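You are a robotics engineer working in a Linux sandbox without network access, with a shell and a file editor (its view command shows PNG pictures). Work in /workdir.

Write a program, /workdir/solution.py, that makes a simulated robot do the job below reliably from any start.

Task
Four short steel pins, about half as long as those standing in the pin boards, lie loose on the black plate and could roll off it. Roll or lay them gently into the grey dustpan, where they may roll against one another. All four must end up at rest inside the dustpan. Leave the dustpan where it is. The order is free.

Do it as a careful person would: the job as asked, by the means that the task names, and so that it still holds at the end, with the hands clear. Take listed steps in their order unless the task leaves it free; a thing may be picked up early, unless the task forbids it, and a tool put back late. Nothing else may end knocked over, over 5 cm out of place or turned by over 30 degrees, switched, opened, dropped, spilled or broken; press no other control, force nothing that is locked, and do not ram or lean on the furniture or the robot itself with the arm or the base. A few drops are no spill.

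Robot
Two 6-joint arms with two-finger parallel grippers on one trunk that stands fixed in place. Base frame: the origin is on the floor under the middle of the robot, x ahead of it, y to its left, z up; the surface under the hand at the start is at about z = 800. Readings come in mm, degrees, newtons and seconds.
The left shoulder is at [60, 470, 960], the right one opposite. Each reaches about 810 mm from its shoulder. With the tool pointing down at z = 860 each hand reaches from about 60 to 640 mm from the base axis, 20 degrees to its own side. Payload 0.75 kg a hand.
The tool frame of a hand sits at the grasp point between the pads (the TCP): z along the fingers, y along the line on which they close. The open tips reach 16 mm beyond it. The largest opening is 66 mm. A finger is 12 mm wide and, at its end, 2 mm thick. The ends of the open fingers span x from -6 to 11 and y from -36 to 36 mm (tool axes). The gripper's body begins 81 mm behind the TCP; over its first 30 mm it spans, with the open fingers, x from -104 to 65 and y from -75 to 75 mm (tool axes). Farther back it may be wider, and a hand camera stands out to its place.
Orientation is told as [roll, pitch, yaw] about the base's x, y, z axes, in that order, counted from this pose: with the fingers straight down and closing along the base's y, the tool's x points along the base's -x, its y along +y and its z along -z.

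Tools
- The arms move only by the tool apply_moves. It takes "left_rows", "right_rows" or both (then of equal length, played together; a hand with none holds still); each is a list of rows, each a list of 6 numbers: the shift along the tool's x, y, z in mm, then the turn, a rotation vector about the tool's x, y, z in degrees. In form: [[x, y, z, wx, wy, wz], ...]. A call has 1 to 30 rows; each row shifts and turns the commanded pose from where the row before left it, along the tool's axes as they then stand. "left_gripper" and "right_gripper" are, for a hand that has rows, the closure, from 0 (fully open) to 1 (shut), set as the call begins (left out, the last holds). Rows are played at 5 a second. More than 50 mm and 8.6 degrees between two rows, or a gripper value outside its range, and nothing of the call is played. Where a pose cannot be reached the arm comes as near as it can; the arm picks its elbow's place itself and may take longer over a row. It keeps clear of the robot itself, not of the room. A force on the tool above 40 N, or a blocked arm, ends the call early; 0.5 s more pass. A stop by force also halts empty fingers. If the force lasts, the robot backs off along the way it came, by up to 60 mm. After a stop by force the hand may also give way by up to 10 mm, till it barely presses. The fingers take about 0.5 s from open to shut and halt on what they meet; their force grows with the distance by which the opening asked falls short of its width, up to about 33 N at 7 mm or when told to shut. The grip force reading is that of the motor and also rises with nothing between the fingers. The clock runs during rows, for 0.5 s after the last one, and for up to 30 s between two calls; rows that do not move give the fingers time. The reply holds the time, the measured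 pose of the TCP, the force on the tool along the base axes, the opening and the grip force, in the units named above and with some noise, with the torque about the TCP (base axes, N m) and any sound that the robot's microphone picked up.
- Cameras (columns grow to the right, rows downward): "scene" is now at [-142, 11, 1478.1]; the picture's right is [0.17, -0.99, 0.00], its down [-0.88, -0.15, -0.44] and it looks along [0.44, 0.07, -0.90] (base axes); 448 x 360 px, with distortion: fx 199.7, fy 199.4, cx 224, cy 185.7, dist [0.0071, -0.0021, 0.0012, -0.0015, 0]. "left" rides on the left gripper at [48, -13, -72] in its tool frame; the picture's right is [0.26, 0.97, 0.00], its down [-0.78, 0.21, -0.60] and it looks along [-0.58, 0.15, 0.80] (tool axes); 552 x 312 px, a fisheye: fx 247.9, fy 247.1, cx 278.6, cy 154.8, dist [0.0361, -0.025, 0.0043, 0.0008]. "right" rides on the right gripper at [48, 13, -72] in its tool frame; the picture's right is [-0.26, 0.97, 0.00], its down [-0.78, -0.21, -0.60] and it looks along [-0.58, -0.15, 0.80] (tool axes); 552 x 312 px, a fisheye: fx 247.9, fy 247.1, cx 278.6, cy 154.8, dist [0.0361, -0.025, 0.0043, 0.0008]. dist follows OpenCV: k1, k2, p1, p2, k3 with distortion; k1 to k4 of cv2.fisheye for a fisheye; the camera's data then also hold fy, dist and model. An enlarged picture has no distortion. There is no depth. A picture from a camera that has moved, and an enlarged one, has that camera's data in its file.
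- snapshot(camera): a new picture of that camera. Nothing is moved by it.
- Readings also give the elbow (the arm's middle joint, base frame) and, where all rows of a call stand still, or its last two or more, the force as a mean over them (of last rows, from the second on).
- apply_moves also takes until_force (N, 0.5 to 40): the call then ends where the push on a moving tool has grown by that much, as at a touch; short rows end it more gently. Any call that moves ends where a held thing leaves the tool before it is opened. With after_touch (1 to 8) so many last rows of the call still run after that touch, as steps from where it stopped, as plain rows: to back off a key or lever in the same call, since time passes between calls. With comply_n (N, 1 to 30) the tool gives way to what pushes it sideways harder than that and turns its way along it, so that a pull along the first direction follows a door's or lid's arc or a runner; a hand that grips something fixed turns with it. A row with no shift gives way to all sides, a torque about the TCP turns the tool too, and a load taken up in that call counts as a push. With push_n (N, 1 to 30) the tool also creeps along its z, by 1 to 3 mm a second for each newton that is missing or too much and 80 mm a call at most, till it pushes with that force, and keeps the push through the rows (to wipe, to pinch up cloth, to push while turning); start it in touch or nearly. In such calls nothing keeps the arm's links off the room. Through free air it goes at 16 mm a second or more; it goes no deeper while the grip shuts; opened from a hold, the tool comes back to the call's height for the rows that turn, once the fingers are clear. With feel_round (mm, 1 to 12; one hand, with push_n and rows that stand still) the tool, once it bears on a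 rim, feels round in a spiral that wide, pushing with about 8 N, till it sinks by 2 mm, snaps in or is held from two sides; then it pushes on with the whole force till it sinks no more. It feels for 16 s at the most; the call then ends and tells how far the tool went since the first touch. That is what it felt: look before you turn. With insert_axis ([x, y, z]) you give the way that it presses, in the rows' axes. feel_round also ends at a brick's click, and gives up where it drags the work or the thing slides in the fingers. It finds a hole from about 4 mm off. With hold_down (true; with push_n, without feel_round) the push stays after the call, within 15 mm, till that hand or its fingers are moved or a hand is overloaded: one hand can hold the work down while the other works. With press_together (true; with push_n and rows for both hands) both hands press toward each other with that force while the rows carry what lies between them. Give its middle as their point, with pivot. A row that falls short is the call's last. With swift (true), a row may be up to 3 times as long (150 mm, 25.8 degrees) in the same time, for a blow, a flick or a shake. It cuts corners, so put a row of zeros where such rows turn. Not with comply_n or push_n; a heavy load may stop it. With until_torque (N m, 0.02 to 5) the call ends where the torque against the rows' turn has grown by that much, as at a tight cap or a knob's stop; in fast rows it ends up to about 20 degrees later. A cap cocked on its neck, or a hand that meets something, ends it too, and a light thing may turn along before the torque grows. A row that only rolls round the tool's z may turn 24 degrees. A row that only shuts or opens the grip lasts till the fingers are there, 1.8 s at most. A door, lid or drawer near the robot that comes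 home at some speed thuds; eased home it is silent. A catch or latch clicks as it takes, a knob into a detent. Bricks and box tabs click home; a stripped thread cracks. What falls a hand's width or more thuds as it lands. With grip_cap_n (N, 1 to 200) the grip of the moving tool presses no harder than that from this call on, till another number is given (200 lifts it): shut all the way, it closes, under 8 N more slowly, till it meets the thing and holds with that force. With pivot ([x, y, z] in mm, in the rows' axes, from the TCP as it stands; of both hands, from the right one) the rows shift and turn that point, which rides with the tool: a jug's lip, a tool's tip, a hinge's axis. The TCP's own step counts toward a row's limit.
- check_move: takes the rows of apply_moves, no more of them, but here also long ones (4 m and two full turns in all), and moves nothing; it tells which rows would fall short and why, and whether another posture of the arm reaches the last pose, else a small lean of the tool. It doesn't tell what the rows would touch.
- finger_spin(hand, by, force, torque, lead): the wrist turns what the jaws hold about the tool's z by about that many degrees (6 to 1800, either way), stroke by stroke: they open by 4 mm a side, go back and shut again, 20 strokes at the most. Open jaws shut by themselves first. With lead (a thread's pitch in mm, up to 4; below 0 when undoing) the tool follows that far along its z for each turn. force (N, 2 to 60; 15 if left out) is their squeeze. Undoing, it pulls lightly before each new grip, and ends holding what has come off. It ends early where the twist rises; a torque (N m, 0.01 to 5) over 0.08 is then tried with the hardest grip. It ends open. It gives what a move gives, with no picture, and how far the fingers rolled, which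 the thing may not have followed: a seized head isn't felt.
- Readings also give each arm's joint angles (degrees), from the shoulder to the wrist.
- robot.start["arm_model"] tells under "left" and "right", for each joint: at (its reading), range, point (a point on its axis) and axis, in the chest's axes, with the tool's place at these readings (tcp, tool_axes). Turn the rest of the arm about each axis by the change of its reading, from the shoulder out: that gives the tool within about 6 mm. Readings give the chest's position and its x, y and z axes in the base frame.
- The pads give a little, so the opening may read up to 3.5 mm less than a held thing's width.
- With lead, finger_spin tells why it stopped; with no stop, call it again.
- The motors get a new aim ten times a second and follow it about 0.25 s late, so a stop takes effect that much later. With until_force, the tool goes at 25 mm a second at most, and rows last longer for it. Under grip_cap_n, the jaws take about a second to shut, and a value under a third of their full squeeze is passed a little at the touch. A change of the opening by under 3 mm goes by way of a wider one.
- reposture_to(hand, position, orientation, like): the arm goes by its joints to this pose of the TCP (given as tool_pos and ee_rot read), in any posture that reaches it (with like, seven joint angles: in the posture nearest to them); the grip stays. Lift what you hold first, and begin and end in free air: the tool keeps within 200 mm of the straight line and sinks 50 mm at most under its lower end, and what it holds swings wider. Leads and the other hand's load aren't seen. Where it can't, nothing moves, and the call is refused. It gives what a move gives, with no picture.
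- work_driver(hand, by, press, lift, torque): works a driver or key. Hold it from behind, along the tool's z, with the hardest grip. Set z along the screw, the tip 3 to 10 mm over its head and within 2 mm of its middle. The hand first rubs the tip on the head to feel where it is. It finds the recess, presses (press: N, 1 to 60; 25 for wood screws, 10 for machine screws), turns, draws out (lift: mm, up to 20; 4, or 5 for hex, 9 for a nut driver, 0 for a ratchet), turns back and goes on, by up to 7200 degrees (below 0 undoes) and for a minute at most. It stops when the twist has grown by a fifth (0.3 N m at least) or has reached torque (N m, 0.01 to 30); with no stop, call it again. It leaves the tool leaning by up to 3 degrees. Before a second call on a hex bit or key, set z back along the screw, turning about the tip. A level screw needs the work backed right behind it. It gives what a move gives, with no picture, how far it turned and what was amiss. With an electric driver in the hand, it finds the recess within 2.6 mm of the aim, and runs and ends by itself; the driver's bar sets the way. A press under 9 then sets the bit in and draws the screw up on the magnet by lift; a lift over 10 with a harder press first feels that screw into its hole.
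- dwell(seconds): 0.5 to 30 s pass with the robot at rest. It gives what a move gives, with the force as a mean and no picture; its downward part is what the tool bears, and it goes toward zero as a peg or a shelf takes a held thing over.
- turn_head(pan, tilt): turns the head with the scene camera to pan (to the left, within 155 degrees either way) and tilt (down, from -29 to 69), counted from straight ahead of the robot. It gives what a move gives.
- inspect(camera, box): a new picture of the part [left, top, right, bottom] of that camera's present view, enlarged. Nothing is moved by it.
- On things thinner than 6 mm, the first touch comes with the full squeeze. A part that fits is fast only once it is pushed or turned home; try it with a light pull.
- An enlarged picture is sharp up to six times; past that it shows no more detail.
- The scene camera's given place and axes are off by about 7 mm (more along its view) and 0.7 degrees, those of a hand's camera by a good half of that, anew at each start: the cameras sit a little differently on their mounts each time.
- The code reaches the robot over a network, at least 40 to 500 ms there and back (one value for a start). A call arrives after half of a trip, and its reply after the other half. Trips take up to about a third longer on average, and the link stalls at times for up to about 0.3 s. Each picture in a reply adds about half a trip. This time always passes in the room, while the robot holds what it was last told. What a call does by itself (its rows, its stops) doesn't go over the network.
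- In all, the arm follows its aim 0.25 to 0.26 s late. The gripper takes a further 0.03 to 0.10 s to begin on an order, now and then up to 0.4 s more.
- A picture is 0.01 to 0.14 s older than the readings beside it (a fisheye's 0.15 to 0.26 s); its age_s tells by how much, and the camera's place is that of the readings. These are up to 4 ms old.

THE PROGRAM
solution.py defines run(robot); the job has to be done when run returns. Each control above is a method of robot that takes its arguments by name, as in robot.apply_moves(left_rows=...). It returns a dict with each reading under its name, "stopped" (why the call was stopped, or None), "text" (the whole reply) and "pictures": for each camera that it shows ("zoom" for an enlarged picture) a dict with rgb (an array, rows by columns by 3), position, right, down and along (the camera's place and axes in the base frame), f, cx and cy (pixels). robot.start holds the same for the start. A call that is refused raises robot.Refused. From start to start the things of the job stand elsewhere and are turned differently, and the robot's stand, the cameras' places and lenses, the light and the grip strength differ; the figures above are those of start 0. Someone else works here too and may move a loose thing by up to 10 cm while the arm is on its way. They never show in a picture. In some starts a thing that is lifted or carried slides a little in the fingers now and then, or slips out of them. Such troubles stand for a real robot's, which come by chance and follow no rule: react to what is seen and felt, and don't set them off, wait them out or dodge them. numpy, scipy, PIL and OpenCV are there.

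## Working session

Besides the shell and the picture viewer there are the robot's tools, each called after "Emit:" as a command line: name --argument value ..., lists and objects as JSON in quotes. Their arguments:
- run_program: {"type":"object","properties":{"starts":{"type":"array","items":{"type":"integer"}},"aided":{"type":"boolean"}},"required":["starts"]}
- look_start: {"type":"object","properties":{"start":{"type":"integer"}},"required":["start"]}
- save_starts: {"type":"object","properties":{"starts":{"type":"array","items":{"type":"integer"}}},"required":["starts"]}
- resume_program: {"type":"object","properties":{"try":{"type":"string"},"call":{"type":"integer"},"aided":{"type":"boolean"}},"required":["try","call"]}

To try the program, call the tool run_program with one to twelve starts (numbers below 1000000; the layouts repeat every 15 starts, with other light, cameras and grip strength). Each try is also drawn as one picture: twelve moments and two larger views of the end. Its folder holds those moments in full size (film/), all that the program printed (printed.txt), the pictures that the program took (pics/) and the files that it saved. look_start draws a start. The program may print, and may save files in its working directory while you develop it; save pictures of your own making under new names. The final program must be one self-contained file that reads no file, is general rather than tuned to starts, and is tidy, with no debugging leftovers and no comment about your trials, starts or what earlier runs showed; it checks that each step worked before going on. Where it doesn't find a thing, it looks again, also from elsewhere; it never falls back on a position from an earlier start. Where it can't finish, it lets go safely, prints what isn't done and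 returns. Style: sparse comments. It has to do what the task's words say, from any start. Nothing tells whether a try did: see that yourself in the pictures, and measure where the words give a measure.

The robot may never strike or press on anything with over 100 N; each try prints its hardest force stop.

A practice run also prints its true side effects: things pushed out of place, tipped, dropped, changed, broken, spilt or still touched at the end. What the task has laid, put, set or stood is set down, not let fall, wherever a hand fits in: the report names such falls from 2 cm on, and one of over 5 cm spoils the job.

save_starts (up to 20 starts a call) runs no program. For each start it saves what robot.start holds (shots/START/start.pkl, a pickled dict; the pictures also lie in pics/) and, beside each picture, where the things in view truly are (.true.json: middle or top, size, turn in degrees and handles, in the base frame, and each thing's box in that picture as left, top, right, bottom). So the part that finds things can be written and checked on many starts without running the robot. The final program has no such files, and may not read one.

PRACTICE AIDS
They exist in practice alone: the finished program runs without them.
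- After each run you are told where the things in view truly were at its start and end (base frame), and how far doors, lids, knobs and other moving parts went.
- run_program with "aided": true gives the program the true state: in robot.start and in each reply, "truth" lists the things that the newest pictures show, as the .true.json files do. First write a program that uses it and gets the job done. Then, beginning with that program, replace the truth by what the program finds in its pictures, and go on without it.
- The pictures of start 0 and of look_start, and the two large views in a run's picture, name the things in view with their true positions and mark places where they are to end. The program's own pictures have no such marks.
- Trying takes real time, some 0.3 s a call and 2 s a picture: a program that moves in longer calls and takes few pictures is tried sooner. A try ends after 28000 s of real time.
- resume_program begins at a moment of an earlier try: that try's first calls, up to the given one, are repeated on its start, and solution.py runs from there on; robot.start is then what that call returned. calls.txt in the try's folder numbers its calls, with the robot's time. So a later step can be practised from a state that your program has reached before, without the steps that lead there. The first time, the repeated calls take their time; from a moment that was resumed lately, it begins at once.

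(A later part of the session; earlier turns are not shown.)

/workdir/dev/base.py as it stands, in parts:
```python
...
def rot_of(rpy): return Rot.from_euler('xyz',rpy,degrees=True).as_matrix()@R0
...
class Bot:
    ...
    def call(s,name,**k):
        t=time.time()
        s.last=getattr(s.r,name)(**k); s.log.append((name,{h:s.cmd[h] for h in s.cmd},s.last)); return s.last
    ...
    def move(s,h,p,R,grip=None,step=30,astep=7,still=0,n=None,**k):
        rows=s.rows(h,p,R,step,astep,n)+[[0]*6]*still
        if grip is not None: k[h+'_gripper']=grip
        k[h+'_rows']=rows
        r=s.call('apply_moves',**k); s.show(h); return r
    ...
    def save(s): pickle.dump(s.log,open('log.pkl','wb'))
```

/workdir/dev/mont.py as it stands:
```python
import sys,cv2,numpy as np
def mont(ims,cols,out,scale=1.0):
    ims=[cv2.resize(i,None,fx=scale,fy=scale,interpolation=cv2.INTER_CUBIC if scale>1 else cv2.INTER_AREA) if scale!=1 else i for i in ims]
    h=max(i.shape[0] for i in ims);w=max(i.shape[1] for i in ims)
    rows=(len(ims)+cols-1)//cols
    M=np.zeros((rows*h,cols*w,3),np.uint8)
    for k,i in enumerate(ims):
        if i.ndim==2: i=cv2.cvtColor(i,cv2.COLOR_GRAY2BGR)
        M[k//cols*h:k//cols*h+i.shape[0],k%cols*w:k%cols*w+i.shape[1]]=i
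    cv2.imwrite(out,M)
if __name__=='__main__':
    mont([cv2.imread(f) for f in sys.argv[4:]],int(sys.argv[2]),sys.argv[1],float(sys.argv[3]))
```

```bash
cd /workdir/runs/004_start1; sed -e 's/(\[356.0, 300.0, 811.0\], -90.0, 90), //; s/(\[356.0, 380.0, 811.0\], -90.0, 90), //; s/(\[355.0, -280.0, 811.0\], -90.0, 90), //' printed.txt | head -70| cut -c1-230; ls pics; python3 ../../dev/mont.py ../../dev/m1.png 3 1 $(ls pics/*.png | tail -n +4)
```

```text
2 t=3.3 left cmd [ 200.  330. 1080.] [0. 0. 0.] got [203.0, 328.7, 1081.0] [-0.3, 0.0, 0.0] F [6.6, -7.3, 5.3] T [-0.28, -0.41, 0.01] w 65.9 0.0 q [44.5, -29.9, 0.0, 114.0, 0.2, 95.8, 44.5] None
3 t=5.6 right cmd [ 349. -200.  900.] [0. 0. 0.] got [350.4, -197.9, 907.8] [0.6, -0.5, 0.1] F [1.8, 3.2, 6.2] T [-0.27, 0.18, 0.0] w 66.1 0.1 q [43.1, 13.0, 0.0, 103.0, 0.1, 63.3, 42.9] None
5 t=7.0 right cmd [ 349. -200.  840.] [0. 0. 0.] got [351.0, -197.4, 848.0] [0.7, -0.4, 0.2] F [2.8, 3.2, 5.8] T [-0.24, 0.14, 0.05] w 66.1 0.1 q [43.0, 18.9, 0.0, 107.2, 0.3, 53.1, 42.6] None
7 t=8.5 right cmd [ 349. -200.  830.] [0. 0. 0.] got [351.3, -197.0, 836.2] [0.8, -0.5, 0.2] F [1.9, 3.7, 6.3] T [-0.27, 0.19, 0.04] w 66.1 0.1 q [43.0, 20.3, 0.0, 107.7, 0.3, 51.2, 42.6] None
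8 t=9.9 right cmd [ 349. -200.  820.] [0. 0. 0.] got [351.2, -195.9, 826.3] [0.9, -0.4, 0.0] F [2.7, 3.9, 6.3] T [-0.29, 0.26, -0.04] w 66.0 0.0 q [43.1, 21.5, 0.0, 108.1, 0.6, 49.5, 42.6] None
9 t=11.1 right cmd [ 349. -200.  815.] [0. 0. 0.] got [351.8, -195.2, 823.1] [1.1, -0.6, 0.0] F [2.8, 3.4, 7.8] T [-0.36, 0.27, -0.04] w 65.7 0.0 q [43.1, 21.9, 0.0, 108.2, 0.6, 48.8, 42.6] None
11 t=12.3 right cmd [ 349. -200.  810.] [0. 0. 0.] got [350.9, -194.9, 817.1] [1.0, -0.4, 0.1] F [4.1, 3.4, 7.6] T [-0.31, 0.28, -0.04] w 65.7 0.1 q [43.2, 22.7, 0.0, 108.4, 0.6, 48.0, 42.6] None
12 t=13.5 right cmd [ 349. -200.  805.] [0. 0. 0.] got [351.4, -194.7, 816.8] [1.2, -0.6, 0.6] F [1.4, 3.1, 19.2] T [0.19, 0.36, 0.19] w 65.2 0.1 q [43.2, 22.7, 0.0, 108.5, 0.6, 47.7, 42.1] None
13 t=14.7 right cmd [ 349. -200.  800.] [0. 0. 0.] got [351.6, -194.4, 816.9] [1.3, -0.7, 0.9] F [-5.0, -4.8, 28.9] T [0.36, 0.56, 0.36] w 64.5 0.0 q [43.2, 22.7, 0.0, 108.5, 0.7, 47.5, 41.7] None
14 t=15.8 right cmd [ 349. -200.  795.] [0. 0. 0.] got [351.8, -193.9, 816.7] [1.5, -0.8, 1.2] F [-5.6, -6.8, 38.8] T [0.56, 0.76, 0.45] w 64.0 0.1 q [43.2, 22.7, 0.0, 108.6, 0.7, 47.2, 41.4] None
17 t=17.8 right cmd [ 349. -200.  812.] [0. 0. 0.] got [350.8, -195.1, 817.1] [1.2, -0.5, 0.2] F [-0.4, 0.3, 3.5] T [0.37, -0.27, 0.1] w 66.0 0.1 q [43.1, 22.6, 0.0, 108.6, 0.7, 47.7, 42.3] None
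18 t=19.8 right cmd [ 349. -200.  812.] [0. 0. 0.] got [350.3, -196.6, 816.7] [1.0, -0.3, 0.2] F [-1.9, -0.2, 2.5] T [0.2, -0.23, -0.01] w 0.3 25.9 q [43.0, 22.6, 0.0, 108.6, 0.8, 47.9, 42.3] None
[([370.0, -254.0, 811.0], 87.0, 90), ([457.0, -13.0, 832.0], 167.0)]
20 t=21.8 right cmd [ 349. -200.  860.] [0. 0. 0.] got [345.1, -202.9, 849.9] [-0.8, 1.3, 0.2] F [-0.4, -0.1, -8.5] T [0.28, -0.17, -0.06] w 0.3 25.8 q [43.0, 18.7, 0.0, 107.1, 0.4, 55.8, 42.5] None
[([370.0, -254.0, 811.0], 87.0, 90), ([457.0, -13.0, 832.0], 167.0)]
23 t=23.8 right cmd [ 349. -200.  920.] [0. 0. 0.] got [345.3, -202.9, 909.9] [-0.9, 1.4, 0.2] F [-1.9, -1.6, -9.7] T [0.3, -0.17, -0.02] w 0.3 26.7 q [43.0, 13.0, 0.0, 102.6, 0.4, 66.1, 42.5] None
[([370.0, -254.0, 811.0], 87.0, 90), ([457.0, -13.0, 832.0], 167.0)]
24 t=26.7 right cmd [449.2 -11.7 920. ] [ 0.  0. 77.] got [441.1, -29.3, 920.8] [0.1, -0.2, 70.3] F [-15.5, -19.3, -3.8] T [0.23, -0.17, -0.02] w 0.3 25.8 q [49.1, 59.0, 0.0, 20.0, 0.2, 100.9, -21.2] None
[([370.0, -254.0, 811.0], 87.0, 90), ([457.0, -13.0, 832.0], 167.0)]
27 t=29.4 right cmd [449.2 -11.7 860. ] [ 0.  0. 77.] got [438.5, -31.1, 840.3] [0.8, 1.5, 70.4] F [22.6, 26.0, -2.0] T [-0.17, 0.16, -0.01] w 0.3 25.9 q [49.2, 58.4, 0.0, 36.6, 0.2, 86.6, -21.3] None
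[([370.0, -254.0, 811.0], 87.0, 90), ([457.0, -13.0, 832.0], 167.0)]
28 t=31.0 right cmd [449.2 -11.7 840. ] [ 0.  0. 77.] got [439.6, -29.7, 829.2] [0.5, 0.8, 70.4] F [18.6, 21.5, 0.2] T [-0.21, 0.17, -0.02] w 0.3 25.9 q [49.2, 58.5, 0.0, 38.6, 0.2, 83.8, -21.3] None
[([370.0, -254.0, 811.0], 87.0, 90), ([457.0, -13.0, 832.0], 167.0)]
29 t=32.4 right cmd [449.2 -11.7 830. ] [ 0.  0. 77.] got [438.8, -30.2, 820.8] [0.5, 0.7, 70.4] F [21.5, 25.3, 2.5] T [-0.25, 0.24, 0.01] w 0.3 25.6 q [49.2, 58.4, 0.0, 40.3, 0.2, 82.1, -21.3] None
[([370.0, -254.0, 811.0], 87.0, 90), ([457.0, -13.0, 832.0], 167.0)]
30 t=33.6 right cmd [449.2 -11.7 825. ] [ 0.  0. 77.] got [438.9, -30.1, 820.8] [0.3, 0.4, 70.4] F [13.0, 15.2, 3.0] T [-0.3, 0.25, -0.03] w 0.3 26.1 q [49.2, 58.1, 0.0, 40.9, 0.2, 81.5, -21.3] None
[([370.0, -254.0, 811.0], 87.0, 90), ([457.0, -13.0, 832.0], 167.0)]
31 t=34.7 right cmd [449.2 -11.7 820. ] [ 0.  0. 77.] got [439.7, -29.3, 821.1] [0.2, 0.1, 70.4] F [-10.9, -12.5, 1.7] T [-0.23, 0.21, 0.0] w 0.3 25.9 q [49.2, 58.1, 0.0, 41.0, 0.2, 81.1, -21.3] None
[([370.0, -254.0, 811.0], 87.0, 90), ([457.0, -13.0, 832.0], 167.0)]
32 t=35.9 right cmd [449.2 -11.7 815. ] [ 0.  0. 77.] got [441.1, -27.6, 820.7] [0.0, -0.4, 70.5] F [1.0, 1.6, 7.9] T [-0.32, 0.23, 0.0] w 0.3 26.0 q [49.2, 58.1, 0.0, 40.9, 0.2, 80.6, -21.3] None
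[([370.0, -254.0, 811.0], 87.0, 90), ([458.0, -13.0, 832.0], 167.0)]
33 t=37.1 right cmd [449.2 -11.7 810. ] [ 0.  0. 77.] got [441.6, -27.0, 820.6] [-0.1, -0.7, 70.5] F [-5.8, -7.3, 9.6] T [-0.08, 0.21, -0.01] w 0.3 25.6 q [49.2, 58.1, 0.0, 41.0, 0.2, 80.2, -21.4] None
[([370.0, -254.0, 811.0], 87.0, 90), ([458.0, -13.0, 832.0], 167.0)]
36 t=39.0 right cmd [449.2 -11.7 810. ] [ 0.  0. 77.] got [441.5, -25.0, 820.7] [-0.2, -1.3, 70.6] F [15.6, 18.2, 12.7] T [-0.25, 0.41, -0.02] w 27.8 0.1 q [49.3, 57.9, 0.0, 41.3, 0.2, 79.5, -21.4] None
[([370.0, -254.0, 811.0], 87.0, 90), ([460.0, -12.0, 832.0], 167.0)]
38 t=41.1 right cmd [449.2 -11.7 810. ] [ 0.  0. 77.] got [441.0, -24.8, 820.7] [-0.2, -1.3, 70.6] F [-1.6, -0.8, 8.2] T [-0.05, -0.04, 0.02] w 46.1 0.1 q [49.4, 57.9, 0.0, 41.4, 0.3, 79.5, -21.4] None
[([370.0, -254.0, 811.0], 87.0, 90), ([462.0, -12.0, 832.0], 167.0)]
[([370.0, -254.0, 811.0], 87.0, 90), ([462.0, -12.0, 832.0], 167.0)]
40 t=46.0 right cmd [449.2 -11.7 900. ] [ 0.  0. 77.] got [438.5, -28.9, 894.6] [0.5, 0.4, 70.7] F [-18.4, -19.5, -5.5] T [0.26, -0.15, 0.0] w 46.6 0.1 q [49.3, 56.9, 0.0, 29.2, 0.3, 94.5, -21.4] None
[([370.0, -254.0, 811.0], 87.0, 90), ([462.0, -13.0, 832.0], 167.0)]
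[([370.0, -254.0, 811.0], 87.0, 90), ([462.0, -13.0, 832.0], 167.0)]
43 t=52.7 right cmd [420.  -5. 900.] [ 0.  0. 77.] got [412.4, -19.5, 881.3] [0.8, 1.7, 70.7] F [23.3, 30.0, 1.0] T [-0.12, 0.25, 0.05] w 0.0 25.7 q [51.9, 54.5, 0.0, 36.5, 0.2, 91.0, -18.8] None
44 t=55.5 right cmd [420.  -5. 815.] [ 0.  0. 77.] got [414.3, -16.2, 821.7] [0.0, -0.6, 70.6] F [6.2, 6.3, 4.4] T [-0.18, 0.28, -0.03] w 0.0 25.5 q [52.0, 55.1, 0.0, 46.6, 0.2, 77.7, -18.8] None
[([370.0, -254.0, 811.0], 87.0, 90), ([462.0, -13.0, 832.0], 167.0)]
45 t=57.2 right cmd [441.4  -9.9 815. ] [ 0.  0. 77.] got [429.6, -21.5, 821.1] [0.2, -0.4, 70.9] F [-22.6, -23.3, 2.6] T [0.19, -0.14, 0.0] w 0.0 26.2 q [50.4, 57.3, 0.0, 42.5, 0.3, 79.9, -20.6] None
[([370.0, -254.0, 811.0], 87.0, 90), ([465.0, -13.0, 832.0], 167.0)]
58.3 [([370.0, -254.0, 811.0], 87.0, 90), ([465.0, -13.0, 832.0], 167.0)]
59.3 [([370.0, -254.0, 811.0], 87.0, 90), ([465.0, -13.0, 832.0], 167.0)]
60.4 [([370.0, -254.0, 811.0], 87.0, 90), ([465.0, -13.0, 832.0], 167.0)]
61.5 [([370.0, -254.0, 811.0], 87.0, 90), ([465.0, -13.0, 832.0], 167.0)]
62.5 [([370.0, -254.0, 811.0], 87.0, 90), ([465.0, -13.0, 832.0], 167.0)]
63.6 [([370.0, -254.0, 811.0], 87.0, 90), ([465.0, -13.0, 832.0], 167.0)]
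64.6 [([370.0, -254.0, 811.0], 87.0, 90), ([465.0, -13.0, 832.0], 167.0)]
65.7 [([370.0, -254.0, 811.0], 87.0, 90), ([465.0, -13.0, 832.0], 167.0)]
66.8 [([370.0, -254.0, 811.0], 87.0, 90), ([465.0, -13.0, 832.0], 167.0)]
67.8 [([370.0, -254.0, 811.0], 87.0, 90), ([465.0, -13.0, 832.0], 167.0)]
68.9 [([370.0, -254.0, 811.0], 87.0, 90), ([465.0, -13.0, 832.0], 167.0)]
70.0 [([370.0, -254.0, 811.0], 87.0, 90), ([465.0, -13.0, 832.0], 167.0)]
58 t=72.3 right cmd [441.4  -9.9 900. ] [ 0.  0. 77.] got [429.9, -27.4, 883.2] [0.9, 1.6, 70.6] F [-9.2, -8.8, -6.4] T [0.24, -0.1, -0.02] w 0.0 25.4 q [50.0, 56.8, 0.0, 31.7, 0.2, 93.4, -20.6] None
[([370.0, -254.0, 811.0], 87.0, 90), ([465.0, -13.0, 832.0], 167.0)]
000_left.json
000_left.png
000_right.json
000_right.png
000_scene.json
000_scene.png
005_right.json
005_right.png
007_right.json
007_right.png
012_right.json
012_right.png
017_right.json
017_right.png
018_zoom.json
018_zoom.png
022_right.json
022_right.png
024_right.json
024_right.png
025_zoom.json
025_zoom.png
029_right.json
029_right.png
030_zoom.json
030_zoom.png
040_right.json
040_right.png
041_zoom.json
041_zoom.png
043_right.json
043_right.png
048_right.json
048_right.png
070_right.json
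070_right.png
```

View /workdir/dev/m1.png

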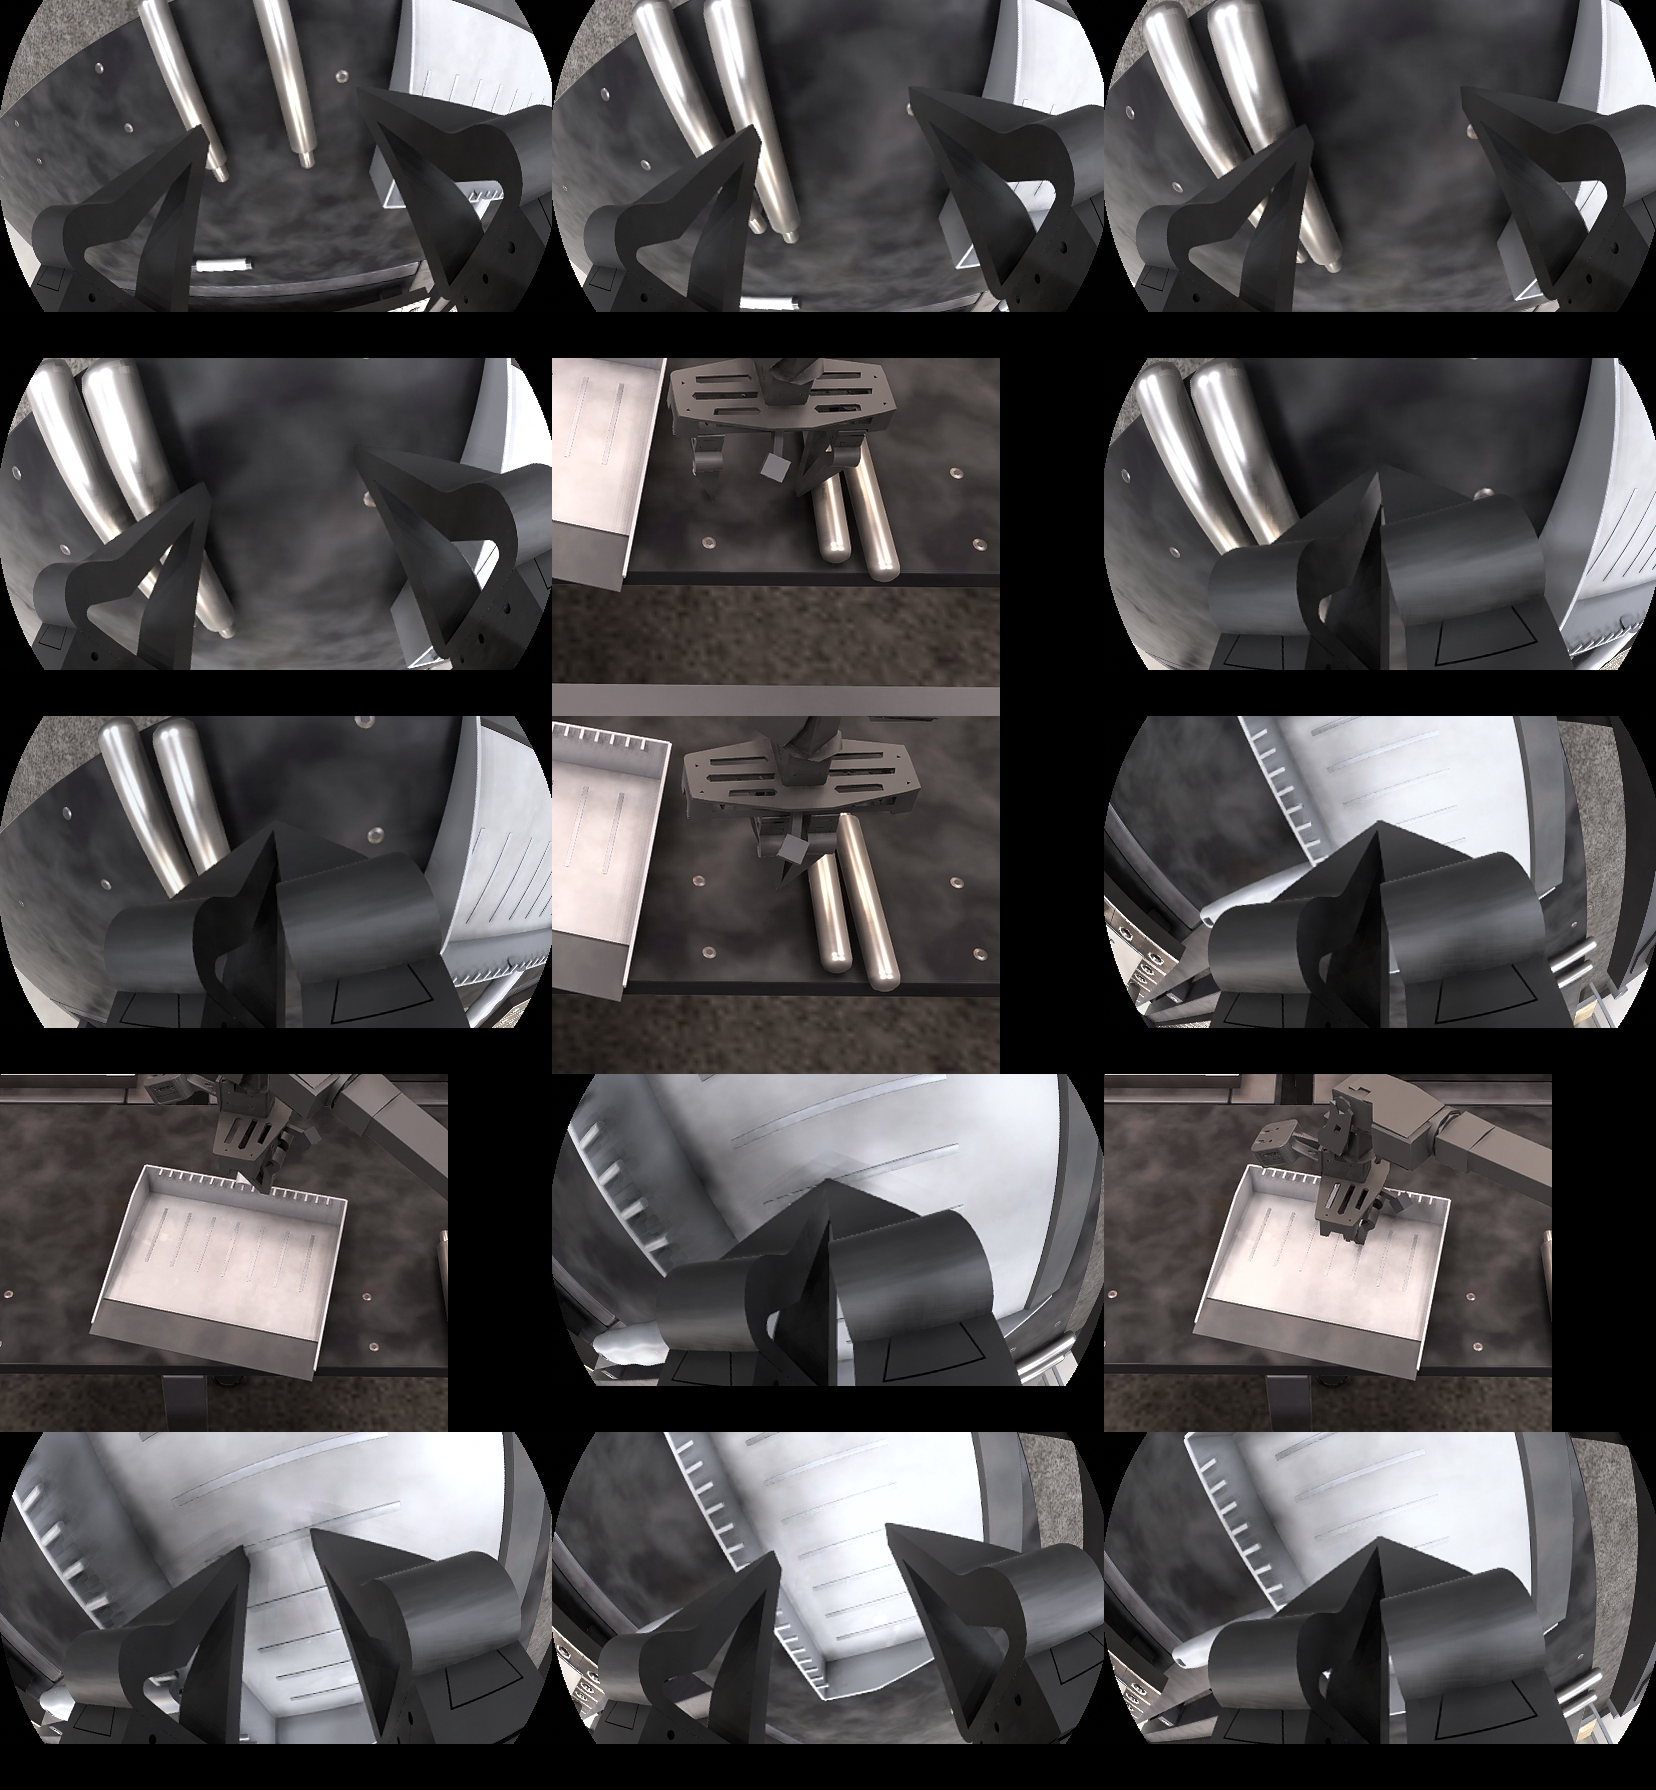

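```bash
cd /workdir; cat > dev/kin.py <<'E'
class Kin:
    def __init__(s,start,hand):
        m=start['arm_model'][hand]
        s.idx=[i for i,a in enumerate(m['axis']) if np.linalg.norm(a)>0.5]
        s.o=np.array(start['chest position'],float)
        s.at=np.array(m['at'])[s.idx]; s.rng=np.array(m['range'])[s.idx]
        s.pt=np.array(m['point'])[s.idx]+s.o; s.ax=np.array(m['axis'])[s.idx]; s.ax/=np.linalg.norm(s.ax,axis=1)[:,None]
        s.tcp=np.array(m['tcp'])+s.o; s.R=Rot.from_matrix(np.array(m['tool_axes']).T).as_matrix()
    def fk(s,q,jac=False):
        R=np.eye(3);t=np.zeros(3);A=[];P=[]
        for a,p,d in zip(s.ax,s.pt,np.radians(q-s.at)):
            A.append(R@a);P.append(R@p+t)
            Rj=cv2.Rodrigues(a*d)[0]
            t=R@(p-Rj@p)+t;R=R@Rj
        x=R@s.tcp+t
        if jac:
            A=np.array(A);return x,R@s.R,np.vstack([np.cross(A,x-np.array(P)).T,A.T])
        return x,R@s.R
    def ik(s,p,R,q):
        q=np.array(q,float)
        for i in range(40):
            x,Rc,J=s.fk(q,True)
            e=np.r_[p-x,200*cv2.Rodrigues(R@Rc.T)[0].ravel()];J[3:]*=200
            if np.linalg.norm(e)<0.02: break
            d=np.linalg.solve(J.T@J+20*np.eye(6),J.T@e); d*=min(1,0.4/np.abs(d).max())
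            q+=np.degrees(d)
        return q,np.linalg.norm(e)
E
cat > dev/a1.py <<'E'
exec(open('dev/base.py').read());exec(open('dev/kin.py').read())
import sys
np.set_printoptions(suppress=True,linewidth=200,precision=2)
for f in sys.argv[1:]:
  L=pickle.load(open(f,'rb'))
  k=Kin(L[0][2],'right');qp=None
  for i,(n,c,r) in enumerate(L):
    if n!='apply_moves' or i>23: continue
    q=np.array(r['right_joint angles'])[k.idx]
    x,R=k.fk(q); qc,e=k.ik(*c['right'],q)
    print(i,x-r['right_tool_pos'],'lag',qc-q,'dq',q-qp if qp is not None else '');qp=q
print(L[24][2]['text'][:1500]); print([k for k in L[24][2]])
E
python3 dev/a1.py runs/003_start1/log.pkl runs/004_start1/log.pkl
```

```text
2 [0.   0.   0.24] lag [-0.   -0.05  0.11 -0.   -0.09  0.05] dq 
3 [-0.06  0.05 -0.28] lag [ 0.17 -0.11  0.4  -0.18  0.23  0.33] dq [-15.3 -44.   49.3   0.2  -6.5 -15.5]
6 [ 0.32  0.07 -0.2 ] lag [ 0.4   0.37 -0.1  -0.17 -0.25  0.25] dq [ 11.1  61.  -50.    0.  -10.5  11.4]
7 [ 0.19 -0.36 -0.25] lag [ 0.45 -1.37  0.73 -0.41 -0.41  0.51] dq [ 10.8   0.3  18.  -10.  -20.8  14.8]
9 [-0.03  0.43  0.61] lag [ 0.02  0.71 -0.78 -0.02  0.3  -0.12] dq [-14.7   3.8 -19.2   9.8  17.7 -88.7]
10 [-0.04 -0.06  0.25] lag [ 0.05 -0.71  0.8   0.03 -0.96 -0.01] dq [ -3.5   0.2  11.    5.3 -18.8 -12.7]
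11 [-0.16  0.11  0.17] lag [ 0.05 -1.07  0.41 -0.47 -0.02  0.89] dq [ -6.1 -19.5  28.2  -4.8  -0.2  72.1]
12 [ 0.16  0.08 -0.1 ] lag [ 0.25  1.09  0.2  -0.47 -0.27  0.79] dq [-0.2  2.7  3.8  0.  -8.2  0.1]
13 [0.33 0.03 0.08] lag [ 0.25  0.99  0.1  -0.47  0.03  0.79] dq [ 0.   0.1  0.1  0.  -0.3  0. ]
14 [0.05 0.35 0.1 ] lag [ 0.15 -1.27 -0.43 -0.47 -0.08  0.5 ] dq [ 0.1 -6.2 -8.2  0.  17.3  0.3]
2 [0.   0.   0.24] lag [-0.   -0.05  0.11 -0.   -0.09  0.05] dq 
3 [-0.23 -0.13 -0.12] lag [-0.06  0.7   0.61 -0.07 -0.58  0.08] dq [-17.   -0.7  38.2   0.1 -38.9 -17.2]
5 [0.1  0.   0.06] lag [ 0.04  0.84  0.53 -0.26 -0.55  0.37] dq [ -0.1   5.9   4.2   0.2 -10.2  -0.3]
7 [ 0.13 -0.13  0.1 ] lag [ 0.04  0.61  0.5  -0.26 -0.29  0.37] dq [ 0.   1.4  0.5  0.  -1.9  0. ]
8 [-0.39  0.21  0.07] lag [-0.06  0.62  0.51 -0.56 -0.21  0.37] dq [ 0.1  1.2  0.4  0.3 -1.7  0. ]
9 [-0.39  0.05  0.11] lag [-0.06  0.84  0.59 -0.56 -0.31  0.37] dq [ 0.   0.4  0.1  0.  -0.7  0. ]
11 [-0.35 -0.13 -0.23] lag [-0.16  0.67  0.55 -0.56 -0.31  0.37] dq [ 0.1  0.8  0.2  0.  -0.8  0. ]
12 [-0.59 -0.09 -0.32] lag [-0.16  1.32  0.6  -0.56 -0.8   0.87] dq [ 0.   0.   0.1  0.  -0.3 -0.5]
13 [-0.46  0.27 -0.4 ] lag [-0.16  1.97  0.74 -0.66 -1.38  1.27] dq [ 0.   0.   0.   0.1 -0.2 -0.4]
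14 [-0.39  0.   -0.57] lag [-0.16  2.63  0.75 -0.66 -1.86  1.56] dq [ 0.   0.   0.1  0.  -0.3 -0.3]
17 [-0.01 -0.32 -0.32] lag [-0.06  0.52  0.29 -0.66  0.31  0.67] dq [-0.1 -0.1  0.   0.   0.5  0.9]
18 [0.28 0.4  0.07] lag [ 0.04  0.52  0.29 -0.76  0.11  0.67] dq [-0.1  0.   0.   0.1  0.2  0. ]
20 [-0.33  0.03  0.03] lag [ 0.04 -1.16 -0.49 -0.37  0.08  0.47] dq [ 0.  -3.9 -1.5 -0.4  7.9  0.2]
23 [-0.76 -0.01 -0.26] lag [ 0.04 -0.92 -0.86 -0.37  0.1   0.48] dq [ 0.  -5.7 -4.5  0.  10.3  0. ]
time: 26.7
left_tool_pos: [200.8, 331.4, 1079.7]
left_ee_rot: [-0.1, 0.3, 0.2]
left_wrist_force: [1.8, -4.3, 0.4]
left_ft_torque: [-0.06, -0.11, 0.02]
left_grip_width: 65.9
left_grasp_force: 0.0
left_joint angles: [44.2, -30.4, 0.0, 114.5, 0.3, 96.0, 44.4]
left_elbow: [-11.3, 538.7, 1248.0]
right_tool_pos: [441.1, -29.3, 920.8]
right_ee_rot: [0.1, -0.2, 70.3]
right_wrist_force: [-15.5, -19.3, -3.8]
right_ft_torque: [0.23, -0.17, -0.02]
right_grip_width: 0.3
right_grasp_force: 25.8
right_joint angles: [49.1, 59.0, 0.0, 20.0, 0.2, 100.9, -21.2]
right_elbow: [250.7, -251.4, 1066.4]
right hand out of reach, approached as far as the arm can: row 11 (row 11: the arm is stretched; short by 19.0 mm and 7.0 degrees)
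right joints allow a turn about the tool's z of: [190.0, -150.0]
chest position: [-0.1, -0.2, 959.9]
chest axes: [[1.0, 0.0, 0.0], [0.0, 1.0, 0.0], [0.0, 0.0, 1.0]]
head pan, tilt: [0.1, 50.0]
['stopped', 'text', 'time', 'left_tool_pos', 'left_ee_rot', 'left_wrist_force', 'left_ft_torque', 'left_grip_width', 'left_grasp_force', 'left_joint angles', 'left_elbow', 'right_tool_pos', 'right_ee_rot', 'right_wrist_force', 'right_ft_torque', 'right_grip_width', 'right_grasp_force', 'right_joint angles', 'right_elbow', 'right hand out of reach, approached as far as the arm can', "right joints allow a turn about the tool's z of", 'chest position', 'chest axes', 'head pan, tilt', 'truth', 'pictures']
```

```bash
cd /workdir; cat > dev/e3.py <<'E'
def T(b): return [t for t in b.last['truth'] if t['name'].startswith('short')]
def pan(b): return [t for t in b.last['truth'] if t['name']=='dustpan' and 'top' in t][0]
def inpan(b):
    P=pan(b);a=np.radians(P['yaw']);u=np.array([np.cos(a),np.sin(a)]);v=np.array([-u[1],u[0]])
    print('   t',b.last['time'],'pan',P['top'],P['yaw'],[(round(float((np.array(t['centre'][:2])-P['top'][:2])@u)),round(float((np.array(t['centre'][:2])-P['top'][:2])@v)),t['centre'][2],t['yaw'],t['tilt']) for t in T(b) if np.linalg.norm(np.array(t['centre'][:2])-P['top'][:2])<130])
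def near(b,p): return min(T(b),key=lambda t:np.linalg.norm(np.array(t['centre'][:2])-p))
def descend(b,h,p,R,z0):
    p=np.array(p,float)
    b.move(h,[p[0],p[1],z0],R,step=12,still=1)
    off=b.cmd[h][0]-b.last[h+'_tool_pos']
    b.move(h,p+off,R,step=6,still=2)
    return off
def pick(b,h,p0,dx=0,pitch=0):
    D=rot_of([0,pitch,0])
    b.move(h,[*p0,900],D,grip=0.0)
    b.move(h,[*p0,870],D,grip=0.0)
    t=near(b,p0);print(t)
    p=np.array([t['centre'][0]-6+dx,t['centre'][1],819.])
    b.move(h,[*p[:2],870],D)
    b.call('snapshot',camera=h)
    descend(b,h,p,D,850)
    b.call('snapshot',camera=h)
    b.move(h,b.cmd[h][0],D,still=4,grip=1); print(near(b,p[:2]))
    b.call('snapshot',camera=h)
    b.move(h,[*p[:2],860],D,step=8,still=2); print(near(b,p[:2]))
    b.move(h,[*p[:2],910],D,step=15,still=2); print(near(b,p[:2]))
    b.call('snapshot',camera=h)
def run(robot):
    b=Bot(robot)
    b.call('turn_head',pan=0,tilt=50)
    b.move('right',[200,-330,1080],rot_of([0,0,0]))
    h='left'
    for k,(p0,dx,s) in enumerate([([300,300],0,-30),([300,380],12,20)]):
        pick(b,h,np.array(p0),dx)
        P=pan(b);a=np.radians(P['yaw']);u=np.array([np.cos(a),np.sin(a)])
        D=rot_of([0,0,P['yaw']-270])
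        c=np.array(P['top'][:2])+s*u
        b.move(h,[*c,910],D,step=20,still=2); inpan(b)
        b.call('snapshot',camera=h)
        off=descend(b,h,[*c,840],D,870);inpan(b)
        for z in (830,826,822,818):
            b.move(h,np.array([*c,z])+off,D,step=4,still=2); inpan(b)
        b.call('snapshot',camera=h)
        b.call('inspect',camera='scene',box=[140,130,240,230])
        b.move(h,b.cmd[h][0],D,still=4,grip=0.6); inpan(b)
        b.move(h,b.cmd[h][0],D,still=4,grip=0.4); inpan(b)
        b.call('snapshot',camera=h)
        b.call('dwell',seconds=2); inpan(b)
        b.move(h,[*c,900],D,step=10); inpan(b)
        b.call('snapshot',camera=h)
        b.call('dwell',seconds=5); inpan(b)
    # nudge the front pin backward
    c2=c+35*u
    b.move(h,[*c2,900],D,grip=1); 
    off=descend(b,h,[*c2,825],D,860); inpan(b)
    b.move(h,np.array([*(c+0*u),825])+off,D,step=8); inpan(b)
    for i in range(6):
        b.call('dwell',seconds=0.5); inpan(b)
    b.move(h,np.array([*(c-25*u),825])+off,D,step=25); inpan(b)
    for i in range(6):
        b.call('dwell',seconds=0.5); inpan(b)
    b.move(h,[*(c-25*u),900],D,step=10); inpan(b)
    b.call('snapshot',camera=h)
    b.save()
E
cat dev/base.py dev/e3.py > solution.py
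```

```text
(no output)
```

Emit:
run_program --starts '[4]' --aided true

```text
start 4: the program ran to its end; ended at 131 s after 79 calls; force stops 0; side effects: dustpan was pushed out of place; picture: runs/005_start4/film.png
truly, at the start (base frame, mm): short locating pin middle [306.0, 300.0, 811.0], turned -90.0 degrees; dustpan top [365.0, 140.0, 805.0], turned 179.0 degrees; short locating pin middle [306.0, -200.0, 811.0], turned -90.0 degrees; short locating pin middle [306.0, 380.0, 811.0], turned -90.0 degrees; short locating pin middle [306.0, -280.0, 811.0], turned -90.0 degrees; dustpan middle [403.0, 139.0, 832.0], turned 179.0 degrees; locating pin middle [693.0, -147.0, 1010.0], turned -90.0 degrees
truly, at the end (base frame, mm): short locating pin middle [514.0, 313.0, 811.0], turned 52.0 degrees; dustpan top [343.0, -1.0, 805.0], turned 118.0 degrees; short locating pin middle [306.0, -200.0, 811.0], turned -90.0 degrees; short locating pin middle [356.0, -19.0, 814.0], turned 120.0 degrees; short locating pin middle [306.0, -280.0, 811.0], turned -90.0 degrees; dustpan middle [361.0, -34.0, 832.0], turned 118.0 degrees; locating pin middle [693.0, -147.0, 1010.0], turned -90.0 degrees; marker pen middle [550.0, -370.0, 809.0], turned -90.0 degrees
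-1.0, 805.0] 118.0 [(16, -2, 815.0, 119.0, 90)]
   t 105.0 pan [343.0, -1.0, 805.0] 118.0 [(16, -2, 815.0, 119.0, 90)]
61 t=106.2 left cmd [317.2  47.6 900. ] [   0.    0. -152.] got [316.8, 47.4, 886.3] [-1.8, 0.1, -152.2] F [11.9, -19.0, -1.3] T [0.25, 0.24, 0.04] w 0.0 25.7 q [58.8, 33.4, 0.0, 74.3, -0.2, 74.0, -93.4] None
62 t=107.9 left cmd [317.2  47.6 860. ] [   0.    0. -152.] got [318.4, 45.7, 867.9] [0.6, 0.2, -152.2] F [1.8, -3.8, 5.2] T [0.31, 0.25, 0.06] w 0.0 25.6 q [58.7, 33.5, 0.0, 77.9, -0.2, 68.0, -93.4] None
63 t=110.6 left cmd [316.   49.4 817.1] [   0.    0. -152.] got [318.5, 46.7, 824.2] [0.6, 0.2, -152.2] F [2.0, -4.7, 5.5] T [0.34, 0.23, 0.05] w 0.0 25.5 q [58.7, 37.0, 0.0, 80.7, -0.2, 61.6, -93.5] None
   t 110.6 pan [343.0, -1.0, 805.0] 118.0 [(16, -2, 815.0, 119.0, 90)]
64 t=112.4 left cmd [332.4  18.5 817.1] [   0.    0. -152.] got [333.9, 20.9, 820.1] [0.1, 0.2, -152.2] F [-11.4, 20.3, 2.6] T [-0.3, -0.14, 0.0] w 0.0 25.2 q [58.7, 43.4, 0.0, 69.6, -0.2, 66.9, -93.4] None
   t 112.4 pan [343.0, -1.0, 805.0] 118.0 [(3, -3, 815.0, 119.0, 90)]
   t 113.6 pan [343.0, -1.0, 805.0] 118.0 [(3, -3, 815.0, 119.0, 90)]
   t 114.8 pan [343.0, -1.0, 805.0] 118.0 [(2, -2, 815.0, 120.0, 90)]
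   t 116.0 pan [343.0, -1.0, 805.0] 118.0 [(2, -3, 815.0, 120.0, 90)]
   t 117.3 pan [343.0, -1.0, 805.0] 118.0 [(2, -3, 815.0, 120.0, 90)]
   t 118.5 pan [343.0, -1.0, 805.0] 118.0 [(2, -3, 815.0, 120.0, 90)]
   t 119.7 pan [343.0, -1.0, 805.0] 118.0 [(2, -3, 815.0, 120.0, 90)]
71 t=120.7 left cmd [344.1  -3.6 817.1] [   0.    0. -152.] got [345.7, -0.3, 820.0] [0.0, 0.2, -152.1] F [-11.6, 21.6, 0.7] T [-0.25, -0.15, -0.03] w 0.0 25.1 q [58.8, 48.8, 0.0, 59.3, -0.3, 71.9, -93.3] None
   t 120.7 pan [343.0, -1.0, 805.0] 118.0 [(-21, -3, 814.0, 120.0, 90)]
   t 121.9 pan [343.0, -1.0, 805.0] 118.0 [(-22, -3, 814.0, 120.0, 90)]
   t 123.1 pan [343.0, -1.0, 805.0] 118.0 [(-22, -3, 814.0, 120.0, 90)]
   t 124.4 pan [343.0, -1.0, 805.0] 118.0 [(-22, -3, 814.0, 120.0, 90)]
   t 125.6 pan [343.0, -1.0, 805.0] 118.0 [(-22, -3, 814.0, 120.0, 90)]
   t 126.8 pan [343.0, -1.0, 805.0] 118.0 [(-22, -3, 814.0, 120.0, 90)]
   t 128.1 pan [343.0, -1.0, 805.0] 118.0 [(-22, -3, 814.0, 120.0, 90)]
78 t=130.6 left cmd [345.3  -5.4 900. ] [   0.    0. -152.] got [344.7, -0.1, 876.8] [-2.6, 0.1, -152.1] F [-0.7, 2.0, -8.5] T [-0.29, -0.15, 0.0] w 0.0 25.6 q [58.9, 47.6, 0.0, 50.5, -0.3, 84.5, -93.3] None
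   t 130.6 pan [343.0, -1.0, 805.0] 118.0 [(-22, -3, 814.0, 120.0, 90)]
```

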